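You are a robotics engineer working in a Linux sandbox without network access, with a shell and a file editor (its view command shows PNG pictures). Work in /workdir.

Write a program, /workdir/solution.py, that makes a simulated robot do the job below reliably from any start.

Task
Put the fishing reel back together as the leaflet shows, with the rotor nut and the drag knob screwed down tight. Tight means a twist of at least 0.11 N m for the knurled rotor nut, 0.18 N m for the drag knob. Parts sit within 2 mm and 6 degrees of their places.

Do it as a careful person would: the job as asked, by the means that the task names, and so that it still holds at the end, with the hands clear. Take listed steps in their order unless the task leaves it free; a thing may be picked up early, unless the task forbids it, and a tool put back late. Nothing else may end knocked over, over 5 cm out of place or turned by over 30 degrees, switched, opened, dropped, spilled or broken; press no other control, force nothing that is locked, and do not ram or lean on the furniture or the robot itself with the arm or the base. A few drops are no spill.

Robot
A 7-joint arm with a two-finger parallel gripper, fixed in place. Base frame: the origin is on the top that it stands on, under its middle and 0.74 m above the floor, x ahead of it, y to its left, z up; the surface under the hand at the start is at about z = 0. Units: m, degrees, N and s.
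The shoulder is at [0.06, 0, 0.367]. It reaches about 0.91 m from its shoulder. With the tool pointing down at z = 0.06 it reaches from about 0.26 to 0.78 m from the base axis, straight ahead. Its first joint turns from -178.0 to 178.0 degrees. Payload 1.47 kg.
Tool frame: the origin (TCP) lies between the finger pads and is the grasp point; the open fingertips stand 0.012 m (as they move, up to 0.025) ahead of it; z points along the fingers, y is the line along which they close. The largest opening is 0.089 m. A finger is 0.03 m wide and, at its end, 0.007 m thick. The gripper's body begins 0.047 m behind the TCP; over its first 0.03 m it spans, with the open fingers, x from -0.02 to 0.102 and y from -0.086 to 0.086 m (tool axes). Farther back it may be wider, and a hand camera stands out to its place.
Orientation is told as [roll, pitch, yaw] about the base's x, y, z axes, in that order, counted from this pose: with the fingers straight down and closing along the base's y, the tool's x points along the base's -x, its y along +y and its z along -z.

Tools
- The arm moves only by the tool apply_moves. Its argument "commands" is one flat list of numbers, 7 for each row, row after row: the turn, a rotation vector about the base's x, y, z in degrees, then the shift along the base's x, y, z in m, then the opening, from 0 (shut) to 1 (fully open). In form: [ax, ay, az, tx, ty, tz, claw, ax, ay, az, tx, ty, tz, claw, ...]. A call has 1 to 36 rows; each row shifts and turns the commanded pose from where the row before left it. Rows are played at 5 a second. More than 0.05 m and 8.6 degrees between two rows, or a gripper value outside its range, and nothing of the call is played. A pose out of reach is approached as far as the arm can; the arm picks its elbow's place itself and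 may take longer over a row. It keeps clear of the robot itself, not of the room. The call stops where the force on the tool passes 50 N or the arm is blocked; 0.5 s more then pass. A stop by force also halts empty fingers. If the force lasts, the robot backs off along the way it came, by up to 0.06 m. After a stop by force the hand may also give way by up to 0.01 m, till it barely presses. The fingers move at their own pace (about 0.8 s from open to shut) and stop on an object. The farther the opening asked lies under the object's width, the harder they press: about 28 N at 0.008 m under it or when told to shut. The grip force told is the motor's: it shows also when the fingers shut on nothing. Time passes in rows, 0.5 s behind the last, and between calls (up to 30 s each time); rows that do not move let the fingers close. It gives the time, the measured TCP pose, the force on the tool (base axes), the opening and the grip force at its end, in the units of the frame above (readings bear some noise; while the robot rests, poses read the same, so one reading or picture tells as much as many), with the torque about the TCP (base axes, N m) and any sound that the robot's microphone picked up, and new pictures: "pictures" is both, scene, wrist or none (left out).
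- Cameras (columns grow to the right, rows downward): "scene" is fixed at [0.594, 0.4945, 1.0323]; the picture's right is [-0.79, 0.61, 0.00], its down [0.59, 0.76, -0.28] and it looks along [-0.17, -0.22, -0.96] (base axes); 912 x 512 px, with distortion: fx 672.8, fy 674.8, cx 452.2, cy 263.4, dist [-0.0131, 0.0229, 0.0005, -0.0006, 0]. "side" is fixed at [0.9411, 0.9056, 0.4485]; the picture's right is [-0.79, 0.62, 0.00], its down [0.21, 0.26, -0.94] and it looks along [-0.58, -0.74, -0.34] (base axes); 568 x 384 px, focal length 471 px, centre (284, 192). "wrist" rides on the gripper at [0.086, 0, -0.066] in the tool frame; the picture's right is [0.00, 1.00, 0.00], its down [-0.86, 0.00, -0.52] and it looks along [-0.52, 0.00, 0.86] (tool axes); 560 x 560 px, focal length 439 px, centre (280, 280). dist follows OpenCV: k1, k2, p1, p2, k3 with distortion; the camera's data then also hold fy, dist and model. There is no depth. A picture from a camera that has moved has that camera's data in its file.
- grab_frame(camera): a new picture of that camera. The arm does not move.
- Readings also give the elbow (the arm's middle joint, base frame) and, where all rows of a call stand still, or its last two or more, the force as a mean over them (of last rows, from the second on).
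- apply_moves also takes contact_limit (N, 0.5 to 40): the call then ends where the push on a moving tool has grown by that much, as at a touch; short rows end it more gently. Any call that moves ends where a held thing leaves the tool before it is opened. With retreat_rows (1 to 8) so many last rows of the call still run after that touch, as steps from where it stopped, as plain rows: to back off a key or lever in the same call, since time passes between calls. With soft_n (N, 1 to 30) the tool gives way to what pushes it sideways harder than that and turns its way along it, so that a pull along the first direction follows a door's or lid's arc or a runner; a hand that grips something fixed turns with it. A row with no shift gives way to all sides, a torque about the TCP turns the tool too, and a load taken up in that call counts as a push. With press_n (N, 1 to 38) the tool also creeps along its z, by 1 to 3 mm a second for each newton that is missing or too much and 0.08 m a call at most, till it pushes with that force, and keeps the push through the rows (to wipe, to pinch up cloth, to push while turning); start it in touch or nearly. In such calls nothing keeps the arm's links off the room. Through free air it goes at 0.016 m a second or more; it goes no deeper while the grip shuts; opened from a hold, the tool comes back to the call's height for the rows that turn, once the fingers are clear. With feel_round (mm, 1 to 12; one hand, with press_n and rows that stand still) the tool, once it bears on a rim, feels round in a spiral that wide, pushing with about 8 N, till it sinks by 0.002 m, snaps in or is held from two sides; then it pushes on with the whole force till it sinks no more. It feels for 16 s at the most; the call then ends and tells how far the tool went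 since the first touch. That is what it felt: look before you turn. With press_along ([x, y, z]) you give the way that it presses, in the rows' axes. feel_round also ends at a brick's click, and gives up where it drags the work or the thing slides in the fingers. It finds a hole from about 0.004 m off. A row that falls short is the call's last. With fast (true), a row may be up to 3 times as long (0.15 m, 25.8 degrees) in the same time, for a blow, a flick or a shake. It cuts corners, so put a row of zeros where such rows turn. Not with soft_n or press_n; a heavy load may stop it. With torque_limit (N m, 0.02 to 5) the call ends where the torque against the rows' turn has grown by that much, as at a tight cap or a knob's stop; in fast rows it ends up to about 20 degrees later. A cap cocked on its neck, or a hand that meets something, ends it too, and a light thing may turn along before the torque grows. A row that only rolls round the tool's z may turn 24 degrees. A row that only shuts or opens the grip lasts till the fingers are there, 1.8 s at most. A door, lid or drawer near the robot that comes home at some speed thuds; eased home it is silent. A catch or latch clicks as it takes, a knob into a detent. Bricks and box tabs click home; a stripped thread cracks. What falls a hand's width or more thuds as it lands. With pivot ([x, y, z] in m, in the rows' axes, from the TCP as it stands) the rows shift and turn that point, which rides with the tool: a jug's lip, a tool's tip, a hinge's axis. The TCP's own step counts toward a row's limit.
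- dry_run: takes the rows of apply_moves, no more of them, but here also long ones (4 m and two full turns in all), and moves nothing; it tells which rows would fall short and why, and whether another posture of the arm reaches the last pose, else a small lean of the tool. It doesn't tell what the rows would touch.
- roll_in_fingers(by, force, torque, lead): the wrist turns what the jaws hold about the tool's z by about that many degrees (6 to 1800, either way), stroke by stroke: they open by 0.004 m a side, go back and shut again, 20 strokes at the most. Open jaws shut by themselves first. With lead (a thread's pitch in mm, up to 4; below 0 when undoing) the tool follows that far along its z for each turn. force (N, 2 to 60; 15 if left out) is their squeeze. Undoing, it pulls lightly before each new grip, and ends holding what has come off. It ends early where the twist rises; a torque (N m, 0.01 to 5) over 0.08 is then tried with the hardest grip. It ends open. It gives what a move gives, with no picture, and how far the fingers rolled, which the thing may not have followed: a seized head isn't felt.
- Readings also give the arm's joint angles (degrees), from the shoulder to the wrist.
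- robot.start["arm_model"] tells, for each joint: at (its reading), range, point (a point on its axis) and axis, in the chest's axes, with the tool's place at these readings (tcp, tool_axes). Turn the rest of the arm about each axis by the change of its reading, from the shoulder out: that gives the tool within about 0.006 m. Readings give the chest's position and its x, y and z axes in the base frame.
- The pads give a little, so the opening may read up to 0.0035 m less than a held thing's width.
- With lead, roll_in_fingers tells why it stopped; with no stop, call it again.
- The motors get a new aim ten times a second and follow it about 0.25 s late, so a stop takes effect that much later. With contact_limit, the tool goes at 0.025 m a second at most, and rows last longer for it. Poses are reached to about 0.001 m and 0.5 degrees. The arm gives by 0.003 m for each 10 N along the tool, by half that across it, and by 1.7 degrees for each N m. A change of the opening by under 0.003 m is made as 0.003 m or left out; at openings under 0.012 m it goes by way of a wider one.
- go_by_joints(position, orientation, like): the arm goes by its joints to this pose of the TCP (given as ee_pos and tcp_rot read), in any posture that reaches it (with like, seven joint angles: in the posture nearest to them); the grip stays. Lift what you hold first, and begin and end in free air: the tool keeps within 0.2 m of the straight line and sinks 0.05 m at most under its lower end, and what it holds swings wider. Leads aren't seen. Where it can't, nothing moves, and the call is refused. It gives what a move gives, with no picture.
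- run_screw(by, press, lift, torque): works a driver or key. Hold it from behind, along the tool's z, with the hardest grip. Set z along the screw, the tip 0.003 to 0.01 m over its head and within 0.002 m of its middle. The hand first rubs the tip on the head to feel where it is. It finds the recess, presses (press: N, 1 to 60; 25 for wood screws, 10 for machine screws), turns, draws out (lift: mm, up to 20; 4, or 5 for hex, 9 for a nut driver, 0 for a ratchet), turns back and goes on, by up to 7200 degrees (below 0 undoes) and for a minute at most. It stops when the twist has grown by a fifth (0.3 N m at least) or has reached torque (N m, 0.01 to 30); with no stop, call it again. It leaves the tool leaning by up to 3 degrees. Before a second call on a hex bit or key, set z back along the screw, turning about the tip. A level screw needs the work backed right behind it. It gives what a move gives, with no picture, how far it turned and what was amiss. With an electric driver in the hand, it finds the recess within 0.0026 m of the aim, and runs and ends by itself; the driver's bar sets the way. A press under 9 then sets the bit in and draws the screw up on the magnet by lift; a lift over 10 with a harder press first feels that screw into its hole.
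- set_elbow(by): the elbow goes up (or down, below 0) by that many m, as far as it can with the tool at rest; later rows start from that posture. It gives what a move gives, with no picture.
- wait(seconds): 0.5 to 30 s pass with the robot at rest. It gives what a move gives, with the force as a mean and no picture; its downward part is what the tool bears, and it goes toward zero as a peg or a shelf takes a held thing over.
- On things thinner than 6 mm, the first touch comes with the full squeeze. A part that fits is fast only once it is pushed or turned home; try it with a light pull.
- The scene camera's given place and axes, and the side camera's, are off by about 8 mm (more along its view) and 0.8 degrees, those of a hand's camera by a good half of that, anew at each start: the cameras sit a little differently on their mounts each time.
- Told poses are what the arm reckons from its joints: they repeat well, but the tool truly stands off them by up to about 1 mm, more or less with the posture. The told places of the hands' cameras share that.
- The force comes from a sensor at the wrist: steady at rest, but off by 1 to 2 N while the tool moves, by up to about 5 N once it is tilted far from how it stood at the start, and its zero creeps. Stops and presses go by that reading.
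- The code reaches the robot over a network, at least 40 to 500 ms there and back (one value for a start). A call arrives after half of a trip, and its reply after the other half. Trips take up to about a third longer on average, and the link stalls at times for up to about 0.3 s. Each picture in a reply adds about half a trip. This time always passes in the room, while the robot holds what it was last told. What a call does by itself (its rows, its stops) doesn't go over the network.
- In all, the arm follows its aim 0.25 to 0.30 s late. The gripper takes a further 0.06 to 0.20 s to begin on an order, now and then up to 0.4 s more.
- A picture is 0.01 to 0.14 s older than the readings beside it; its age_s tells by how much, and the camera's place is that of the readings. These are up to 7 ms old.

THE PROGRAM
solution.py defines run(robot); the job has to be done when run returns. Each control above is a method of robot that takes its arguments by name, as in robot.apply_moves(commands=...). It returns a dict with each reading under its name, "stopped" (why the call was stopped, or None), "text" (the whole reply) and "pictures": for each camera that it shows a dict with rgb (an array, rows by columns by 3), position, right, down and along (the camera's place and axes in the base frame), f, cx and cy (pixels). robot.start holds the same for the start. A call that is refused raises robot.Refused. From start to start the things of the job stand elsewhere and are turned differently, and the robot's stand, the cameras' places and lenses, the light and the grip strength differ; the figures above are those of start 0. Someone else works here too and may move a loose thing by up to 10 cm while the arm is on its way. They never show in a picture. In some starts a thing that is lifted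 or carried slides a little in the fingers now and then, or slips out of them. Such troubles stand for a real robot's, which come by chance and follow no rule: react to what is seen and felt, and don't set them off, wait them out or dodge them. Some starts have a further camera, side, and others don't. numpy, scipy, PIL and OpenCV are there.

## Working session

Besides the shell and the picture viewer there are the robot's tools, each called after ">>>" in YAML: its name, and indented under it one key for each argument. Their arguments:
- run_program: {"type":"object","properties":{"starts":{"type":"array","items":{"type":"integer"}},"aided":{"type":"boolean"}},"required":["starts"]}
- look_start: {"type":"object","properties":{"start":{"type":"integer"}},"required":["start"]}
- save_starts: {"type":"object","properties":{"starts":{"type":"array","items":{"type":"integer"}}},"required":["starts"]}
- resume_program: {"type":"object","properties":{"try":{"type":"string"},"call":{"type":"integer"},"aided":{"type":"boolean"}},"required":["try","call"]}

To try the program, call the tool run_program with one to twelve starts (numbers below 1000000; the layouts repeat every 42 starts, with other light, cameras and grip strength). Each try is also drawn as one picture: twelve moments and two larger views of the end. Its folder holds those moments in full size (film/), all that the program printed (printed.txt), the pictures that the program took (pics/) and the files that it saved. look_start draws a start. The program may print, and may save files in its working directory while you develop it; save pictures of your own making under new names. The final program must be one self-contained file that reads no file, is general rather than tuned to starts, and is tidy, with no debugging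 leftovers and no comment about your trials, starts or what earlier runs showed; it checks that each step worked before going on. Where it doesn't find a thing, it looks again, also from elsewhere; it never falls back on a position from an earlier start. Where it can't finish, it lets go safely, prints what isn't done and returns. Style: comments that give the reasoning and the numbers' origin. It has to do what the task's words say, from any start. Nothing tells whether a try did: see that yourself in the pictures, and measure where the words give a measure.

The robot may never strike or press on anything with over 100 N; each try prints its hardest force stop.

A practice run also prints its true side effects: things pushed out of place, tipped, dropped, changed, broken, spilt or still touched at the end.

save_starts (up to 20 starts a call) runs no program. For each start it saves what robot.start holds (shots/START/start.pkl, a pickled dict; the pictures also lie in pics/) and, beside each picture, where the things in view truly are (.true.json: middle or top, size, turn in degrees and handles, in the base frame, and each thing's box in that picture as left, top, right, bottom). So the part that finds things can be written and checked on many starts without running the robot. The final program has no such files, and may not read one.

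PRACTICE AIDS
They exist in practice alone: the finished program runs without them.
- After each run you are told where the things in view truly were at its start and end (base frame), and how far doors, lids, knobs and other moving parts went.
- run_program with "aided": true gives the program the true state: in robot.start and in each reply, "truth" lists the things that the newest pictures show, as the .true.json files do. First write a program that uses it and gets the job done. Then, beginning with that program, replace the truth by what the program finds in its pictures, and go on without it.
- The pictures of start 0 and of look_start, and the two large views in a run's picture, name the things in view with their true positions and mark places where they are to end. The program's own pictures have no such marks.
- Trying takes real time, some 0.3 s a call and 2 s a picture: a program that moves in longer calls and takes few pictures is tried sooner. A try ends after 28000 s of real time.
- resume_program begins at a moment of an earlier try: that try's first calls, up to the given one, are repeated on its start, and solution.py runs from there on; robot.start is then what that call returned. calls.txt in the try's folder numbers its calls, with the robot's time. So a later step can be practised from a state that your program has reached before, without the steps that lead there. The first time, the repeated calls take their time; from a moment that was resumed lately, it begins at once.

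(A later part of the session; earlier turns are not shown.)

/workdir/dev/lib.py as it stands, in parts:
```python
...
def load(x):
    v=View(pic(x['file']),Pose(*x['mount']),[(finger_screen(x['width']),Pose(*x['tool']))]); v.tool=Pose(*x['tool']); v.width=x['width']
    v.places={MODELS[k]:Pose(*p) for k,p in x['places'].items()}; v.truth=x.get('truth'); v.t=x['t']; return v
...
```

>>> run_program:
  starts: [275,276,277,278,279,280,281,282,283,284,285,287]

```text
start 275: the program ran to its end; ended at 628 s after 294 calls; force stops 0; side effects: none; picture: runs/062_start275/film.png
truly, at the start (base frame, m): reel rotor middle [0.759, -0.025, 0.021], turned 59.0 degrees; click gear middle [0.454, -0.019, 0.004], turned -47.0 degrees; reel spool middle [0.715, 0.096, 0.023], turned -98.0 degrees; fiber drag washer middle [0.35, -0.078, 0.02], turned 40.0 degrees; steel drag washer middle [0.31, -0.111, 0.02], turned 40.0 degrees; knurled rotor nut middle [0.45, 0.035, 0.006], turned -41.0 degrees; drag knob middle [0.789, -0.124, 0.011], turned 131.0 degrees; leaflet middle [0.519, 0.261, 0.133], turned 3.0 degrees
truly, at the end (base frame, m): reel rotor middle [0.553, -0.037, 0.113], turned 15.0 degrees; click gear middle [0.551, -0.03, 0.12], turned 161.0 degrees; reel spool middle [0.551, -0.029, 0.124], turned 31.0 degrees; fiber drag washer middle [0.551, -0.03, 0.136], turned -107.0 degrees; steel drag washer middle [0.551, -0.03, 0.139], turned -133.0 degrees; knurled rotor nut middle [0.551, -0.029, 0.11], turned 112.0 degrees; drag knob middle [0.551, -0.029, 0.152], turned -27.0 degrees; leaflet middle [0.519, 0.261, 0.133], turned 3.0 degrees; washer rest middle [0.33, -0.095, 0.009], turned 40.0 degrees

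start 276: the program ran to its end; ended at 766 s after 337 calls; force stops 0; side effects: none; picture: runs/062_start276/film.png
truly, at the start (base frame, m): reel rotor middle [0.816, 0.032, 0.021], turned 43.0 degrees; click gear middle [0.459, 0.022, 0.004], turned -94.0 degrees; reel spool middle [0.26, 0.065, 0.023], turned -48.0 degrees; fiber drag washer middle [0.69, -0.134, 0.02], turned -158.0 degrees; steel drag washer middle [0.738, -0.114, 0.02], turned -158.0 degrees; knurled rotor nut middle [0.386, 0.036, 0.006], turned 107.0 degrees; drag knob middle [0.245, -0.052, 0.011], turned -175.0 degrees
truly, at the end (base frame, m): reel rotor middle [0.455, -0.074, 0.113], turned 176.0 degrees; click gear middle [0.455, -0.081, 0.12], turned 27.0 degrees; reel spool middle [0.455, -0.082, 0.124], turned 108.0 degrees; fiber drag washer middle [0.455, -0.082, 0.136], turned 27.0 degrees; steel drag washer middle [0.454, -0.082, 0.139], turned -63.0 degrees; knurled rotor nut middle [0.455, -0.082, 0.11], turned 4.0 degrees; drag knob middle [0.455, -0.082, 0.152], turned 27.0 degrees; leaflet middle [0.358, -0.365, 0.133], turned 166.0 degrees; washer rest middle [0.714, -0.124, 0.009], turned -158.0 degrees
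Trying again: the fingers missed the rotor.
Trying again: stopped in row 12: the held thing left the tool; the commanded pose is now the measured one.
Trying again: the steel washer does not go on the shaft.

start 277: the program ran to its end; ended at 597 s after 300 calls; force stops 0; side effects: none; picture: runs/062_start277/film.png
truly, at the start (base frame, m): reel rotor middle [0.49, -0.242, 0.021], turned 99.0 degrees; click gear middle [0.423, -0.04, 0.004], turned -170.0 degrees; reel spool middle [0.598, -0.173, 0.023], turned 38.0 degrees; fiber drag washer middle [0.27, -0.139, 0.02], turned 36.0 degrees; steel drag washer middle [0.228, -0.17, 0.02], turned 36.0 degrees; knurled rotor nut middle [0.414, -0.157, 0.006], turned 132.0 degrees; drag knob middle [0.54, 0.094, 0.011], turned 62.0 degrees; washer rest middle [0.249, -0.154, 0.009], turned 36.0 degrees
truly, at the end (base frame, m): reel rotor middle [0.531, -0.078, 0.113], turned 14.0 degrees; click gear middle [0.528, -0.069, 0.12], turned 45.0 degrees; reel spool middle [0.528, -0.069, 0.124], turned -163.0 degrees; fiber drag washer middle [0.528, -0.069, 0.136], turned -134.0 degrees; steel drag washer middle [0.528, -0.069, 0.139], turned -141.0 degrees; knurled rotor nut middle [0.529, -0.069, 0.11], turned 155.0 degrees; drag knob middle [0.529, -0.069, 0.152], turned -120.0 degrees; washer rest middle [0.249, -0.154, 0.009], turned 36.0 degrees; leaflet middle [0.576, 0.275, 0.133], turned 14.0 degrees

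start 278: the program ran to its end; ended at 648 s after 298 calls; force stops 0; side effects: none; picture: runs/062_start278/film.png
truly, at the start (base frame, m): reel rotor middle [0.51, 0.422, 0.021], turned 77.0 degrees; click gear middle [0.372, 0.482, 0.004], turned -146.0 degrees; reel spool middle [0.216, 0.275, 0.023], turned 96.0 degrees; fiber drag washer middle [0.544, 0.557, 0.02], turned -156.0 degrees; steel drag washer middle [0.592, 0.578, 0.02], turned -156.0 degrees; knurled rotor nut middle [0.014, 0.24, 0.006], turned -138.0 degrees; drag knob middle [0.305, 0.18, 0.011], turned 16.0 degrees
truly, at the end (base frame, m): reel rotor middle [0.351, 0.341, 0.113], turned -135.0 degrees; click gear middle [0.357, 0.335, 0.12], turned 1.0 degrees; reel spool middle [0.356, 0.336, 0.124], turned -126.0 degrees; fiber drag washer middle [0.357, 0.335, 0.136], turned -43.0 degrees; steel drag washer middle [0.357, 0.336, 0.139], turned -43.0 degrees; knurled rotor nut middle [0.357, 0.335, 0.11], turned 176.0 degrees; drag knob middle [0.357, 0.335, 0.152], turned -135.0 degrees; leaflet middle [0.674, 0.19, 0.133], turned -135.0 degrees; washer rest middle [0.567, 0.567, 0.009], turned -157.0 degrees

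start 279: the program ran to its end; ended at 610 s after 288 calls; force stops 0; side effects: none; picture: runs/062_start279/film.png
truly, at the start (base frame, m): reel rotor middle [0.352, 0.017, 0.021], turned 54.0 degrees; click gear middle [0.554, -0.209, 0.004], turned -6.0 degrees; reel spool middle [0.523, -0.118, 0.023], turned -33.0 degrees; fiber drag washer middle [0.602, -0.333, 0.02], turned 126.0 degrees; steel drag washer middle [0.633, -0.375, 0.02], turned 126.0 degrees; knurled rotor nut middle [0.32, -0.301, 0.006], turned 70.0 degrees; drag knob middle [0.272, 0.136, 0.011], turned -39.0 degrees
truly, at the end (base frame, m): reel rotor middle [0.375, -0.121, 0.113], turned 137.0 degrees; click gear middle [0.369, -0.127, 0.12], turned 156.0 degrees; reel spool middle [0.368, -0.127, 0.124], turned 114.0 degrees; fiber drag washer middle [0.369, -0.128, 0.136], turned -118.0 degrees; steel drag washer middle [0.369, -0.128, 0.139], turned -112.0 degrees; knurled rotor nut middle [0.369, -0.127, 0.11], turned 85.0 degrees; drag knob middle [0.369, -0.127, 0.152], turned 93.0 degrees; leaflet middle [0.201, -0.399, 0.133], turned 131.0 degrees; washer rest middle [0.617, -0.354, 0.009], turned 126.0 degrees

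start 280: the program ran to its end; ended at 604 s after 288 calls; force stops 0; side effects: none; picture: runs/062_start280/film.png
truly, at the start (base frame, m): reel rotor middle [0.625, 0.03, 0.021], turned 96.0 degrees; click gear middle [0.747, -0.076, 0.004], turned -172.0 degrees; reel spool middle [0.319, -0.003, 0.023], turned 110.0 degrees; fiber drag washer middle [0.782, -0.151, 0.02], turned 142.0 degrees; steel drag washer middle [0.823, -0.183, 0.02], turned 142.0 degrees; knurled rotor nut middle [0.294, -0.076, 0.006], turned -91.0 degrees; drag knob middle [0.278, 0.149, 0.011], turned -120.0 degrees
truly, at the end (base frame, m): reel rotor middle [0.494, -0.041, 0.113], turned 165.0 degrees; click gear middle [0.492, -0.048, 0.12], turned -9.0 degrees; reel spool middle [0.493, -0.048, 0.124], turned -92.0 degrees; fiber drag washer middle [0.493, -0.048, 0.136], turned -88.0 degrees; steel drag washer middle [0.493, -0.048, 0.139], turned -84.0 degrees; knurled rotor nut middle [0.493, -0.048, 0.11], turned -75.0 degrees; drag knob middle [0.493, -0.048, 0.152], turned 45.0 degrees; leaflet middle [0.393, -0.321, 0.133], turned 180.0 degrees

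start 281: the program ran to its end; ended at 680 s after 293 calls; force stops 0; side effects: none; picture: runs/062_start281/film.png
truly, at the start (base frame, m): reel rotor middle [0.491, 0.308, 0.021], turned -162.0 degrees; click gear middle [0.381, 0.449, 0.004], turned 20.0 degrees; reel spool middle [0.257, 0.099, 0.023], turned 174.0 degrees; fiber drag washer middle [0.593, 0.426, 0.02], turned -123.0 degrees; steel drag washer middle [0.622, 0.469, 0.02], turned -123.0 degrees; knurled rotor nut middle [0.336, 0.335, 0.006], turned 101.0 degrees; drag knob middle [0.277, 0.311, 0.011], turned 161.0 degrees; leaflet middle [0.579, 0.044, 0.133], turned -149.0 degrees
truly, at the end (base frame, m): reel rotor middle [0.375, 0.204, 0.113], turned -138.0 degrees; click gear middle [0.381, 0.198, 0.12], turned 141.0 degrees; reel spool middle [0.381, 0.198, 0.124], turned -11.0 degrees; fiber drag washer middle [0.381, 0.197, 0.136], turned 70.0 degrees; steel drag washer middle [0.381, 0.198, 0.139], turned 66.0 degrees; knurled rotor nut middle [0.381, 0.198, 0.11], turned 84.0 degrees; drag knob middle [0.381, 0.198, 0.152], turned -29.0 degrees; leaflet middle [0.579, 0.044, 0.133], turned -149.0 degrees

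start 282: the program ran to its end; ended at 625 s after 294 calls; force stops 0; side effects: none; picture: runs/062_start282/film.png
truly, at the start (base frame, m): reel rotor middle [0.013, 0.702, 0.021], turned 66.0 degrees; click gear middle [0.114, 0.45, 0.004], turned 84.0 degrees; reel spool middle [0.014, 0.388, 0.023], turned -151.0 degrees; fiber drag washer middle [0.264, 0.316, 0.02], turned 133.0 degrees; steel drag washer middle [0.299, 0.278, 0.02], turned 133.0 degrees; knurled rotor nut middle [0.245, 0.497, 0.006], turned 112.0 degrees; drag knob middle [0.221, 0.729, 0.011], turned 102.0 degrees; leaflet middle [-0.177, 0.503, 0.133], turned 98.0 degrees; washer rest middle [0.282, 0.297, 0.009], turned 133.0 degrees
truly, at the end (base frame, m): reel rotor middle [0.116, 0.547, 0.113], turned 97.0 degrees; click gear middle [0.108, 0.545, 0.12], turned -5.0 degrees; reel spool middle [0.108, 0.546, 0.124], turned -15.0 degrees; fiber drag washer middle [0.108, 0.546, 0.136], turned -50.0 degrees; steel drag washer middle [0.108, 0.545, 0.139], turned -30.0 degrees; knurled rotor nut middle [0.108, 0.546, 0.11], turned 119.0 degrees; drag knob middle [0.108, 0.546, 0.152], turned -54.0 degrees; leaflet middle [-0.177, 0.503, 0.133], turned 98.0 degrees; washer rest middle [0.282, 0.297, 0.009], turned 133.0 degrees

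start 283: the program ran to its end; ended at 594 s after 295 calls; force stops 0; side effects: none; picture: runs/062_start283/film.png
truly, at the start (base frame, m): reel rotor middle [0.502, 0.105, 0.021], turned 48.0 degrees; click gear middle [0.349, 0.201, 0.004], turned 77.0 degrees; reel spool middle [0.643, 0.426, 0.023], turned 110.0 degrees; fiber drag washer middle [0.326, 0.13, 0.02], turned 68.0 degrees; steel drag washer middle [0.306, 0.082, 0.02], turned 68.0 degrees; knurled rotor nut middle [0.603, 0.333, 0.006], turned -107.0 degrees; drag knob middle [0.556, 0.199, 0.011], turned 165.0 degrees; leaflet middle [0.298, 0.538, 0.133], turned 65.0 degrees
truly, at the end (base frame, m): reel rotor middle [0.445, 0.269, 0.113], turned 49.0 degrees; click gear middle [0.438, 0.274, 0.12], turned -89.0 degrees; reel spool middle [0.438, 0.274, 0.124], turned -74.0 degrees; fiber drag washer middle [0.438, 0.274, 0.136], turned -101.0 degrees; steel drag washer middle [0.438, 0.274, 0.139], turned -101.0 degrees; knurled rotor nut middle [0.438, 0.274, 0.11], turned -113.0 degrees; drag knob middle [0.438, 0.274, 0.152], turned -38.0 degrees; washer rest middle [0.316, 0.106, 0.009], turned 68.0 degrees; leaflet middle [0.298, 0.538, 0.133], turned 65.0 degrees

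start 284: the program ran to its end; ended at 679 s after 305 calls; force stops 0; side effects: none; picture: runs/062_start284/film.png
truly, at the start (base frame, m): reel rotor middle [0.633, -0.286, 0.021], turned -16.0 degrees; click gear middle [0.578, -0.099, 0.004], turned 8.0 degrees; reel spool middle [0.173, -0.264, 0.023], turned 131.0 degrees; fiber drag washer middle [0.666, -0.129, 0.02], turned -173.0 degrees; steel drag washer middle [0.718, -0.123, 0.02], turned -173.0 degrees; knurled rotor nut middle [0.564, -0.224, 0.006], turned 105.0 degrees; drag knob middle [0.416, -0.063, 0.011], turned -12.0 degrees; leaflet middle [0.383, -0.487, 0.133], turned 171.0 degrees
truly, at the end (base frame, m): reel rotor middle [0.467, -0.171, 0.113], turned 171.0 degrees; click gear middle [0.466, -0.179, 0.12], turned 159.0 degrees; reel spool middle [0.466, -0.18, 0.124], turned -35.0 degrees; fiber drag washer middle [0.465, -0.18, 0.136], turned 21.0 degrees; steel drag washer middle [0.465, -0.18, 0.139], turned 18.0 degrees; knurled rotor nut middle [0.466, -0.18, 0.11], turned 110.0 degrees; drag knob middle [0.466, -0.18, 0.152], turned 174.0 degrees; leaflet middle [0.383, -0.487, 0.133], turned 171.0 degrees; washer rest middle [0.692, -0.126, 0.009], turned -173.0 degrees
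Trying again: the fingers missed the rotor.

start 285: the program ran to its end; ended at 705 s after 315 calls; force stops 0; side effects: none; picture: runs/062_start285/film.png
truly, at the start (base frame, m): reel rotor middle [0.309, 0.598, 0.021], turned 41.0 degrees; click gear middle [0.182, 0.253, 0.004], turned -77.0 degrees; reel spool middle [0.149, 0.635, 0.023], turned 48.0 degrees; fiber drag washer middle [0.249, 0.299, 0.02], turned 91.0 degrees; steel drag washer middle [0.25, 0.247, 0.02], turned 91.0 degrees; knurled rotor nut middle [0.232, 0.368, 0.006], turned -87.0 degrees; drag knob middle [0.092, 0.773, 0.011], turned -165.0 degrees; washer rest middle [0.25, 0.273, 0.009], turned 91.0 degrees
truly, at the end (base frame, m): reel rotor middle [0.187, 0.504, 0.113], turned 94.0 degrees; click gear middle [0.178, 0.503, 0.12], turned 89.0 degrees; reel spool middle [0.178, 0.503, 0.124], turned -167.0 degrees; fiber drag washer middle [0.178, 0.503, 0.136], turned -55.0 degrees; steel drag washer middle [0.179, 0.503, 0.139], turned -58.0 degrees; knurled rotor nut middle [0.178, 0.502, 0.11], turned -69.0 degrees; drag knob middle [0.178, 0.502, 0.152], turned 20.0 degrees; washer rest middle [0.25, 0.273, 0.009], turned 91.0 degrees; leaflet middle [-0.143, 0.544, 0.133], turned 92.0 degrees
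Trying again: the fingers missed the click gear.

start 287: the program ran to its end; ended at 599 s after 298 calls; force stops 0; side effects: none; picture: runs/062_start287/film.png
truly, at the start (base frame, m): reel rotor middle [0.508, -0.416, 0.021], turned 128.0 degrees; click gear middle [0.146, -0.166, 0.004], turned -165.0 degrees; reel spool middle [0.292, -0.447, 0.023], turned 140.0 degrees; fiber drag washer middle [0.263, -0.292, 0.02], turned -55.0 degrees; steel drag washer middle [0.234, -0.249, 0.02], turned -55.0 degrees; knurled rotor nut middle [0.219, -0.361, 0.006], turned 133.0 degrees; drag knob middle [0.612, -0.427, 0.011], turned 64.0 degrees; washer rest middle [0.249, -0.27, 0.009], turned -55.0 degrees
truly, at the end (base frame, m): reel rotor middle [0.387, -0.35, 0.113], turned -31.0 degrees; click gear middle [0.391, -0.342, 0.12], turned -1.0 degrees; reel spool middle [0.391, -0.342, 0.124], turned -51.0 degrees; fiber drag washer middle [0.391, -0.342, 0.136], turned 45.0 degrees; steel drag washer middle [0.391, -0.342, 0.139], turned 42.0 degrees; knurled rotor nut middle [0.391, -0.342, 0.11], turned 148.0 degrees; drag knob middle [0.391, -0.342, 0.152], turned -106.0 degrees; washer rest middle [0.249, -0.27, 0.009], turned -55.0 degrees; leaflet middle [0.527, -0.022, 0.133], turned -30.0 degrees
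```

```bash
cd /workdir; python3 - <<'E'
import pickle
R = pickle.load(open('dev/reels.pkl','rb'))
T = {275:15,276:176,277:14,278:-135,279:137,280:165,281:-138,282:97,283:49,284:171,285:94,287:-31}
for s,t in T.items():
    y = 47.5 if s%42==27 else R[s%42][1]
    print(s, round((t-90-y+180)%360-180,1), end='; ')
E
echo; grep -n -e feel_round runs/062*/calls.txt | cut -c1-170; cat runs/062_start276/printed.txt; head -3 runs/062_start276/calls.txt | cut -c1-200
```

```text
275 -1.5; 276 2.0; 277 3.0; 278 4.0; 279 -0.5; 280 -4.0; 281 -1.5; 282 -1.0; 283 0.0; 284 0.5; 285 1.5; 287 0.5; 
Trying again: the fingers missed the rotor.
Trying again: stopped in row 12: the held thing left the tool; the commanded pose is now the measured one.
Trying again: the steel washer does not go on the shaft.
1 3.5 s go_by_joints
2 4.4 s apply_moves
3 7.1 s apply_moves
```

View /workdir/runs/062_start276/film.png

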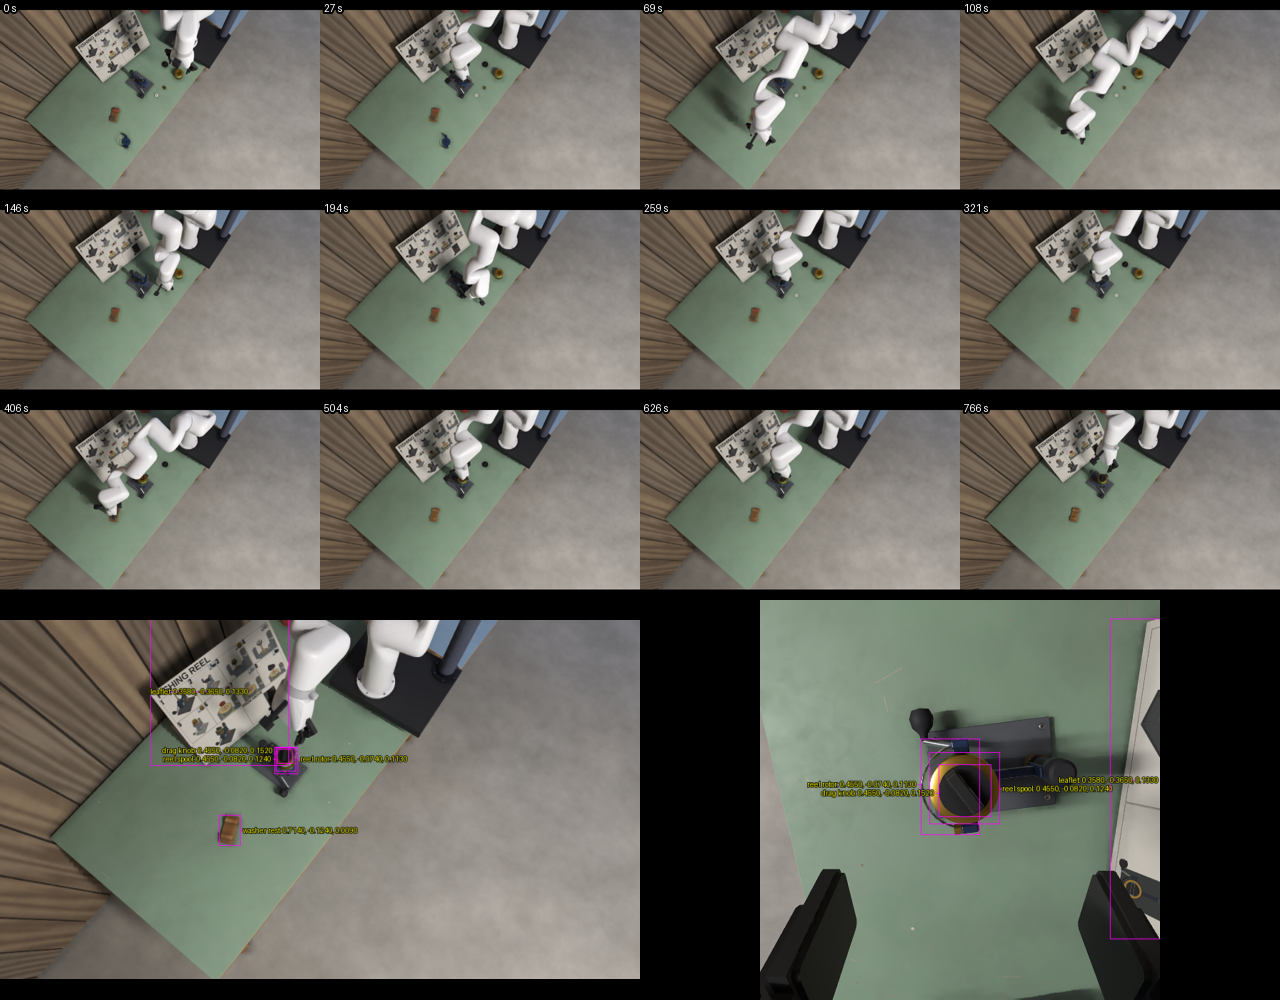

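```bash
cd /workdir && awk '$2>395 && $2<560' runs/062_start276/calls.txt | cut -c1-110 | tr '\n' '|' | sed 's/apply_moves//g'; echo; ls runs/062_start276/pics | grep wrist.png | tr '\n' ' '
```

```text
153 398.6 s |154 399.4 s |155 400.7 s |156 406.1 s |157 407.5 s |158 409.2 s |159 415.4 s |160 416.2 s |161 418.2 s |162 419.5 s |163 420.7 s |164 421.9 s |165 422.8 s |166 427.4 s |167 428.2 s |168 429.4 s |169 434.9 s |170 436.3 s |171 437.7 s |172 444.5 s |173 445.3 s |174 446.7 s |175 451.9 s |176 455.5 s |177 456.9 s |178 458.4 s |179 460.6 s |180 465.4 s |181 466.4 s |182 471.4 s |183 472.2 s |184 477.5 s |185 478.3 s |186 486.8 s |187 487.6 s |188 488.5 s |189 494.4 s |190 495.2 s |191 496.7 s |192 498.5 s |193 503.6 s |194 504.4 s |195 506.3 s |196 507.9 s |197 509.4 s |198 510.6 s |199 511.5 s |200 518.2 s |201 519.0 s |202 520.2 s |203 525.6 s |204 527.1 s |205 528.9 s |206 534.2 s |207 535.0 s |208 537.2 s |209 538.8 s |210 540.1 s |211 541.3 s |212 542.1 s |213 544.4 s |214 545.8 s |215 546.6 s |216 548.3 s |217 550.9 s |218 552.5 s |219 554.8 s |220 556.4 s |221 559.5 s |
000_wrist.png 002_wrist.png 005_wrist.png 007_wrist.png 011_wrist.png 013_wrist.png 016_wrist.png 018_wrist.png 022_wrist.png 031_wrist.png 034_wrist.png 037_wrist.png 040_wrist.png 048_wrist.png 054_wrist.png 059_wrist.png 069_wrist.png 071_wrist.png 074_wrist.png 080_wrist.png 087_wrist.png 093_wrist.png 155_wrist.png 157_wrist.png 164_wrist.png 169_wrist.png 172_wrist.png 178_wrist.png 184_wrist.png 186_wrist.png 193_wrist.png 198_wrist.png 200_wrist.png 207_wrist.png 216_wrist.png 218_wrist.png 221_wrist.png 223_wrist.png 231_wrist.png 236_wrist.png 238_wrist.png 245_wrist.png 250_wrist.png 378_wrist.png 380_wrist.png 
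```

```bash
cd /workdir && python3 - <<'E'
import glob, cv2, numpy as np, json
ns = [186,193,198,200,207,216,218,221,223,231,236,238]
ims=[]
for n in ns:
    im = cv2.imread(f'runs/062_start276/pics/{n:03d}_wrist.png')
    j = json.load(open(f'runs/062_start276/pics/{n:03d}_wrist.json'))
    im = cv2.resize(im,(400,400)); cv2.putText(im, f"{n} {np.round(j['position'],3)}", (5,20), 0, 0.5, (0,255,255), 1)
    ims.append(im)
cv2.imwrite('/tmp/m276.png', np.vstack([np.hstack(ims[i:i+4]) for i in (0,4,8)]))
E
```

```text
(no output)
```

View /tmp/m276.png

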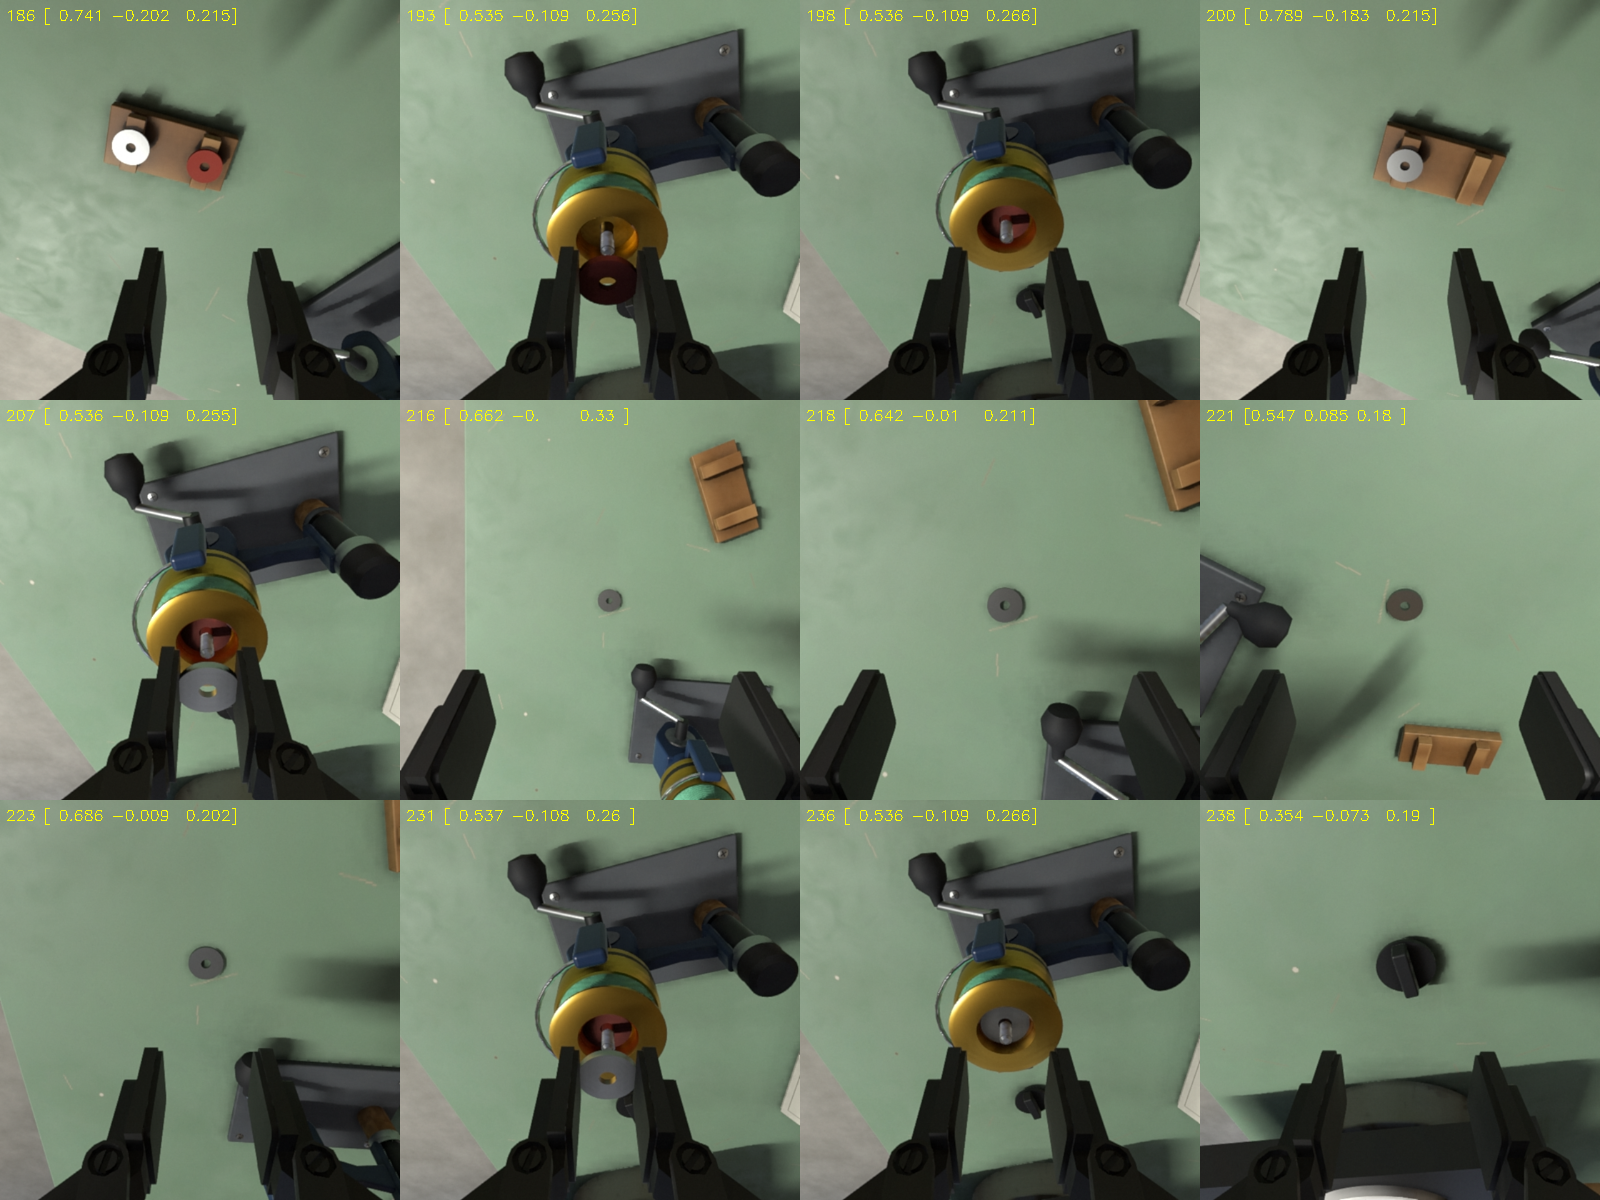

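>>> run_program:
  starts: [288,289,290,291,292,293,294,295,296,297,298,299]

```text
start 288: the program ran to its end; ended at 652 s after 296 calls; force stops 0; side effects: none; picture: runs/063_start288/film.png
truly, at the start (base frame, m): reel rotor middle [0.783, 0.053, 0.021], turned 52.0 degrees; click gear middle [0.593, 0.117, 0.004], turned 126.0 degrees; reel spool middle [0.663, -0.183, 0.023], turned -145.0 degrees; fiber drag washer middle [0.761, -0.126, 0.02], turned 146.0 degrees; steel drag washer middle [0.804, -0.155, 0.02], turned 146.0 degrees; knurled rotor nut middle [0.278, -0.088, 0.006], turned -43.0 degrees; drag knob middle [0.295, 0.137, 0.011], turned -46.0 degrees
truly, at the end (base frame, m): reel rotor middle [0.494, -0.052, 0.113], turned 174.0 degrees; click gear middle [0.494, -0.061, 0.12], turned -94.0 degrees; reel spool middle [0.494, -0.061, 0.124], turned 24.0 degrees; fiber drag washer middle [0.494, -0.06, 0.136], turned -97.0 degrees; steel drag washer middle [0.494, -0.061, 0.139], turned -97.0 degrees; knurled rotor nut middle [0.494, -0.061, 0.11], turned -28.0 degrees; drag knob middle [0.494, -0.061, 0.152], turned 114.0 degrees; leaflet middle [0.393, -0.366, 0.133], turned 168.0 degrees; washer rest middle [0.782, -0.141, 0.009], turned 146.0 degrees

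start 289: the program ran to its end; ended at 702 s after 307 calls; force stops 0; side effects: none; picture: runs/063_start289/film.png
truly, at the start (base frame, m): reel rotor middle [0.525, 0.213, 0.021], turned -142.0 degrees; click gear middle [0.294, 0.175, 0.004], turned 160.0 degrees; reel spool middle [0.561, 0.427, 0.023], turned -133.0 degrees; fiber drag washer middle [0.373, 0.105, 0.02], turned 25.0 degrees; steel drag washer middle [0.325, 0.083, 0.02], turned 25.0 degrees; knurled rotor nut middle [0.502, 0.08, 0.006], turned -49.0 degrees; drag knob middle [0.658, 0.536, 0.011], turned 114.0 degrees; leaflet middle [0.197, 0.426, 0.133], turned 45.0 degrees
truly, at the end (base frame, m): reel rotor middle [0.449, 0.282, 0.113], turned 58.0 degrees; reel spool middle [0.442, 0.287, 0.124], turned 16.0 degrees; knurled rotor nut middle [0.442, 0.287, 0.11], turned -24.0 degrees; drag knob middle [0.442, 0.287, 0.152], turned -106.0 degrees; leaflet middle [0.197, 0.426, 0.133], turned 45.0 degrees; washer rest middle [0.349, 0.094, 0.009], turned 25.0 degrees

start 290: the program ran to its end; ended at 1024 s after 418 calls; force stops 0; side effects: none; picture: runs/063_start290/film.png
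truly, at the start (base frame, m): reel rotor middle [0.693, 0.269, 0.021], turned 134.0 degrees; click gear middle [0.636, 0.104, 0.004], turned -169.0 degrees; reel spool middle [0.214, 0.144, 0.023], turned 89.0 degrees; fiber drag washer middle [0.823, 0.121, 0.02], turned 161.0 degrees; steel drag washer middle [0.872, 0.104, 0.02], turned 161.0 degrees; knurled rotor nut middle [0.466, 0.291, 0.006], turned -167.0 degrees; drag knob middle [0.339, 0.225, 0.011], turned -169.0 degrees; leaflet middle [0.451, -0.188, 0.133], turned 175.0 degrees
truly, at the end (base frame, m): reel rotor middle [0.497, 0.123, 0.113], turned -176.0 degrees; reel spool middle [0.498, 0.115, 0.124], turned -16.0 degrees; fiber drag washer middle [0.499, 0.115, 0.136], turned -72.0 degrees; knurled rotor nut middle [0.498, 0.115, 0.11], turned 175.0 degrees; drag knob middle [0.498, 0.115, 0.152], turned 4.0 degrees; leaflet middle [0.451, -0.188, 0.133], turned 175.0 degrees
Trying again: stopped in row 10: the held thing left the tool; the commanded pose is now the measured one.
Trying again: the fingers missed the spool.
Trying again: stopped in row 6: the held thing left the tool; the commanded pose is now the measured one.
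Trying again: stopped in row 18: the held thing left the tool; the commanded pose is now the measured one.

start 291: the program ran to its end; ended at 601 s after 295 calls; force stops 0; side effects: none; picture: runs/063_start291/film.png
truly, at the start (base frame, m): reel rotor middle [0.577, -0.282, 0.021], turned -176.0 degrees; click gear middle [0.419, -0.329, 0.004], turned 71.0 degrees; reel spool middle [0.706, -0.156, 0.023], turned -157.0 degrees; fiber drag washer middle [0.224, -0.242, 0.02], turned -21.0 degrees; steel drag washer middle [0.175, -0.224, 0.02], turned -21.0 degrees; knurled rotor nut middle [0.476, -0.354, 0.006], turned -35.0 degrees; drag knob middle [0.701, -0.269, 0.011], turned -106.0 degrees; leaflet middle [0.579, 0.179, 0.133], turned 1.0 degrees
truly, at the end (base frame, m): reel rotor middle [0.502, -0.173, 0.113], turned 2.0 degrees; click gear middle [0.501, -0.164, 0.12], turned -113.0 degrees; reel spool middle [0.501, -0.164, 0.124], turned -12.0 degrees; fiber drag washer middle [0.5, -0.164, 0.136], turned -156.0 degrees; steel drag washer middle [0.501, -0.164, 0.139], turned -159.0 degrees; knurled rotor nut middle [0.501, -0.165, 0.11], turned -17.0 degrees; drag knob middle [0.501, -0.165, 0.152], turned 79.0 degrees; leaflet middle [0.579, 0.179, 0.133], turned 1.0 degrees; washer rest middle [0.2, -0.233, 0.009], turned -21.0 degrees

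start 292: the program ran to its end; ended at 672 s after 311 calls; force stops 0; side effects: none; picture: runs/063_start292/film.png
truly, at the start (base frame, m): reel rotor middle [0.45, 0.439, 0.021], turned -21.0 degrees; click gear middle [0.565, 0.173, 0.004], turned 141.0 degrees; reel spool middle [0.287, 0.405, 0.023], turned 37.0 degrees; fiber drag washer middle [0.608, 0.461, 0.02], turned -128.0 degrees; steel drag washer middle [0.64, 0.502, 0.02], turned -128.0 degrees; knurled rotor nut middle [0.259, 0.086, 0.006], turned 89.0 degrees; drag knob middle [0.275, 0.183, 0.011], turned -143.0 degrees; leaflet middle [0.685, 0.091, 0.133], turned -136.0 degrees
truly, at the end (base frame, m): reel rotor middle [0.363, 0.269, 0.113], turned -137.0 degrees; click gear middle [0.368, 0.263, 0.12], turned -34.0 degrees; reel spool middle [0.368, 0.263, 0.124], turned 173.0 degrees; fiber drag washer middle [0.367, 0.263, 0.136], turned 93.0 degrees; steel drag washer middle [0.368, 0.263, 0.139], turned 44.0 degrees; knurled rotor nut middle [0.368, 0.263, 0.11], turned 111.0 degrees; drag knob middle [0.368, 0.263, 0.152], turned 73.0 degrees; leaflet middle [0.685, 0.091, 0.133], turned -136.0 degrees
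Trying again: stopped in row 15: the held thing left the tool; the commanded pose is now the measured one.

start 293: the program ran to its end; ended at 770 s after 324 calls; force stops 0; side effects: none; picture: runs/063_start293/film.png
truly, at the start (base frame, m): reel rotor middle [0.277, 0.101, 0.021], turned -100.0 degrees; click gear middle [0.486, -0.172, 0.004], turned -50.0 degrees; reel spool middle [0.848, 0.107, 0.023], turned -51.0 degrees; fiber drag washer middle [0.29, -0.099, 0.02], turned 28.0 degrees; steel drag washer middle [0.244, -0.123, 0.02], turned 28.0 degrees; knurled rotor nut middle [0.613, 0.065, 0.006], turned -127.0 degrees; drag knob middle [0.704, 0.044, 0.011], turned 104.0 degrees; washer rest middle [0.267, -0.111, 0.009], turned 28.0 degrees; leaflet middle [0.515, 0.325, 0.133], turned 11.0 degrees
truly, at the end (base frame, m): reel rotor middle [0.487, -0.022, 0.113], turned 14.0 degrees; click gear middle [0.486, -0.014, 0.12], turned 124.0 degrees; reel spool middle [0.485, -0.015, 0.124], turned 79.0 degrees; fiber drag washer middle [0.485, -0.014, 0.136], turned -139.0 degrees; steel drag washer middle [0.486, -0.014, 0.139], turned -147.0 degrees; knurled rotor nut middle [0.485, -0.014, 0.11], turned -129.0 degrees; drag knob middle [0.485, -0.014, 0.152], turned -99.0 degrees; washer rest middle [0.267, -0.111, 0.009], turned 28.0 degrees; leaflet middle [0.515, 0.325, 0.133], turned 11.0 degrees

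start 294: the program ran to its end; ended at 674 s after 295 calls; force stops 0; side effects: none; picture: runs/063_start294/film.png
truly, at the start (base frame, m): reel rotor middle [0.507, 0.344, 0.021], turned 81.0 degrees; click gear middle [0.675, 0.376, 0.004], turned 101.0 degrees; reel spool middle [0.138, 0.258, 0.023], turned -60.0 degrees; fiber drag washer middle [0.642, 0.132, 0.02], turned -156.0 degrees; steel drag washer middle [0.69, 0.153, 0.02], turned -156.0 degrees; knurled rotor nut middle [0.57, 0.108, 0.006], turned -123.0 degrees; drag knob middle [0.37, 0.201, 0.011], turned 40.0 degrees
truly, at the end (base frame, m): reel rotor middle [0.486, 0.192, 0.113], turned -171.0 degrees; click gear middle [0.488, 0.184, 0.12], turned -108.0 degrees; reel spool middle [0.488, 0.184, 0.124], turned 45.0 degrees; fiber drag washer middle [0.487, 0.184, 0.136], turned 78.0 degrees; steel drag washer middle [0.488, 0.184, 0.139], turned 77.0 degrees; knurled rotor nut middle [0.487, 0.184, 0.11], turned -115.0 degrees; drag knob middle [0.487, 0.184, 0.152], turned -126.0 degrees; leaflet middle [0.627, -0.05, 0.133], turned -175.0 degrees; washer rest middle [0.666, 0.142, 0.009], turned -156.0 degrees

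start 295: the program ran to its end; ended at 728 s after 303 calls; force stops 0; side effects: none; picture: runs/063_start295/film.png
truly, at the start (base frame, m): reel rotor middle [0.575, -0.293, 0.021], turned -87.0 degrees; click gear middle [0.812, -0.207, 0.004], turned 85.0 degrees; reel spool middle [0.596, -0.133, 0.023], turned 121.0 degrees; fiber drag washer middle [0.629, -0.024, 0.02], turned 176.0 degrees; steel drag washer middle [0.681, -0.028, 0.02], turned 176.0 degrees; knurled rotor nut middle [0.419, 0.05, 0.006], turned 62.0 degrees; drag knob middle [0.252, -0.082, 0.011], turned -98.0 degrees
truly, at the end (base frame, m): reel rotor middle [0.469, -0.147, 0.113], turned 171.0 degrees; click gear middle [0.467, -0.154, 0.12], turned -140.0 degrees; reel spool middle [0.467, -0.155, 0.124], turned -89.0 degrees; fiber drag washer middle [0.467, -0.154, 0.136], turned -113.0 degrees; steel drag washer middle [0.467, -0.155, 0.139], turned -114.0 degrees; knurled rotor nut middle [0.467, -0.155, 0.11], turned 23.0 degrees; drag knob middle [0.467, -0.155, 0.152], turned 80.0 degrees; washer rest middle [0.655, -0.026, 0.009], turned 175.0 degrees; leaflet middle [0.486, -0.468, 0.133], turned 172.0 degrees
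Trying again: the fingers missed the rotor.

start 296: the program ran to its end; ended at 743 s after 331 calls; force stops 0; side effects: none; picture: runs/063_start296/film.png
truly, at the start (base frame, m): reel rotor middle [0.571, 0.295, 0.021], turned 163.0 degrees; click gear middle [0.419, 0.302, 0.004], turned -137.0 degrees; reel spool middle [0.412, 0.132, 0.023], turned 45.0 degrees; fiber drag washer middle [0.754, 0.311, 0.02], turned -178.0 degrees; steel drag washer middle [0.806, 0.312, 0.02], turned -178.0 degrees; knurled rotor nut middle [0.46, 0.068, 0.006], turned 111.0 degrees; drag knob middle [0.237, -0.062, 0.011], turned 86.0 degrees; leaflet middle [0.661, -0.042, 0.133], turned -133.0 degrees
truly, at the end (base frame, m): reel rotor middle [0.479, 0.211, 0.113], turned -145.0 degrees; click gear middle [0.484, 0.205, 0.12], turned -71.0 degrees; reel spool middle [0.484, 0.205, 0.124], turned -155.0 degrees; fiber drag washer middle [0.484, 0.205, 0.136], turned -69.0 degrees; steel drag washer middle [0.484, 0.205, 0.139], turned -75.0 degrees; knurled rotor nut middle [0.484, 0.205, 0.11], turned 117.0 degrees; drag knob middle [0.484, 0.205, 0.152], turned -39.0 degrees; leaflet middle [0.661, -0.042, 0.133], turned -133.0 degrees; washer rest middle [0.779, 0.312, 0.009], turned -179.0 degrees
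Trying again: the fingers missed the click gear.

start 297: the program ran to its end; ended at 801 s after 323 calls; force stops 0; side effects: none; picture: runs/063_start297/film.png
truly, at the start (base frame, m): reel rotor middle [0.569, 0.208, 0.021], turned -21.0 degrees; click gear middle [0.563, 0.279, 0.004], turned -97.0 degrees; reel spool middle [0.3, 0.235, 0.023], turned 93.0 degrees; fiber drag washer middle [0.739, 0.061, 0.02], turned 151.0 degrees; steel drag washer middle [0.784, 0.036, 0.02], turned 151.0 degrees; knurled rotor nut middle [0.224, 0.066, 0.006], turned -3.0 degrees; drag knob middle [0.362, 0.074, 0.011], turned -26.0 degrees
truly, at the end (base frame, m): reel rotor middle [0.525, 0.109, 0.113], turned 178.0 degrees; click gear middle [0.525, 0.1, 0.12], turned 89.0 degrees; reel spool middle [0.525, 0.1, 0.124], turned -138.0 degrees; fiber drag washer middle [0.525, 0.099, 0.136], turned -76.0 degrees; steel drag washer middle [0.525, 0.099, 0.139], turned -82.0 degrees; knurled rotor nut middle [0.525, 0.1, 0.11], turned -11.0 degrees; drag knob middle [0.525, 0.1, 0.152], turned 163.0 degrees; leaflet middle [0.581, -0.184, 0.133], turned 172.0 degrees; washer rest middle [0.761, 0.049, 0.009], turned 151.0 degrees
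Trying again: stopped in row 11: the held thing left the tool; the commanded pose is now the measured one.
Trying again: stopped in row 5: the held thing left the tool; the commanded pose is now the measured one.

start 298: the program ran to its end; ended at 596 s after 285 calls; force stops 0; side effects: none; picture: runs/063_start298/film.png
truly, at the start (base frame, m): reel rotor middle [0.53, 0.186, 0.021], turned -34.0 degrees; click gear middle [0.401, 0.173, 0.004], turned -141.0 degrees; reel spool middle [0.342, 0.091, 0.023], turned -127.0 degrees; fiber drag washer middle [0.753, 0.105, 0.02], turned -168.0 degrees; steel drag washer middle [0.804, 0.115, 0.02], turned -168.0 degrees; knurled rotor nut middle [0.418, 0.064, 0.006], turned -152.0 degrees; drag knob middle [0.42, -0.014, 0.011], turned 102.0 degrees
truly, at the end (base frame, m): reel rotor middle [0.504, 0.088, 0.113], turned -171.0 degrees; click gear middle [0.505, 0.08, 0.12], turned 0.0 degrees; reel spool middle [0.505, 0.08, 0.124], turned 24.0 degrees; fiber drag washer middle [0.505, 0.08, 0.136], turned 54.0 degrees; steel drag washer middle [0.505, 0.079, 0.139], turned 58.0 degrees; knurled rotor nut middle [0.505, 0.08, 0.11], turned -23.0 degrees; drag knob middle [0.505, 0.08, 0.152], turned -17.0 degrees; leaflet middle [0.571, -0.177, 0.133], turned -160.0 degrees; washer rest middle [0.778, 0.11, 0.009], turned -168.0 degrees

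start 299: the program ran to its end; ended at 655 s after 306 calls; force stops 0; side effects: none; picture: runs/063_start299/film.png
truly, at the start (base frame, m): reel rotor middle [0.046, 0.408, 0.021], turned 168.0 degrees; click gear middle [0.065, 0.329, 0.004], turned -54.0 degrees; reel spool middle [0.079, 0.644, 0.023], turned -65.0 degrees; fiber drag washer middle [0.241, 0.327, 0.02], turned 99.0 degrees; steel drag washer middle [0.249, 0.276, 0.02], turned 99.0 degrees; knurled rotor nut middle [0.132, 0.425, 0.006], turned -173.0 degrees; drag knob middle [0.252, 0.485, 0.011], turned -83.0 degrees; washer rest middle [0.245, 0.301, 0.009], turned 99.0 degrees
truly, at the end (base frame, m): reel rotor middle [0.108, 0.517, 0.113], turned 98.0 degrees; click gear middle [0.1, 0.515, 0.12], turned 89.0 degrees; reel spool middle [0.1, 0.515, 0.124], turned 95.0 degrees; fiber drag washer middle [0.1, 0.516, 0.136], turned -48.0 degrees; steel drag washer middle [0.1, 0.516, 0.139], turned -49.0 degrees; knurled rotor nut middle [0.1, 0.515, 0.11], turned -130.0 degrees; drag knob middle [0.1, 0.515, 0.152], turned 136.0 degrees; leaflet middle [-0.162, 0.472, 0.133], turned 99.0 degrees; washer rest middle [0.245, 0.301, 0.009], turned 99.0 degrees
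Trying again: the fingers missed the rotor nut.
```

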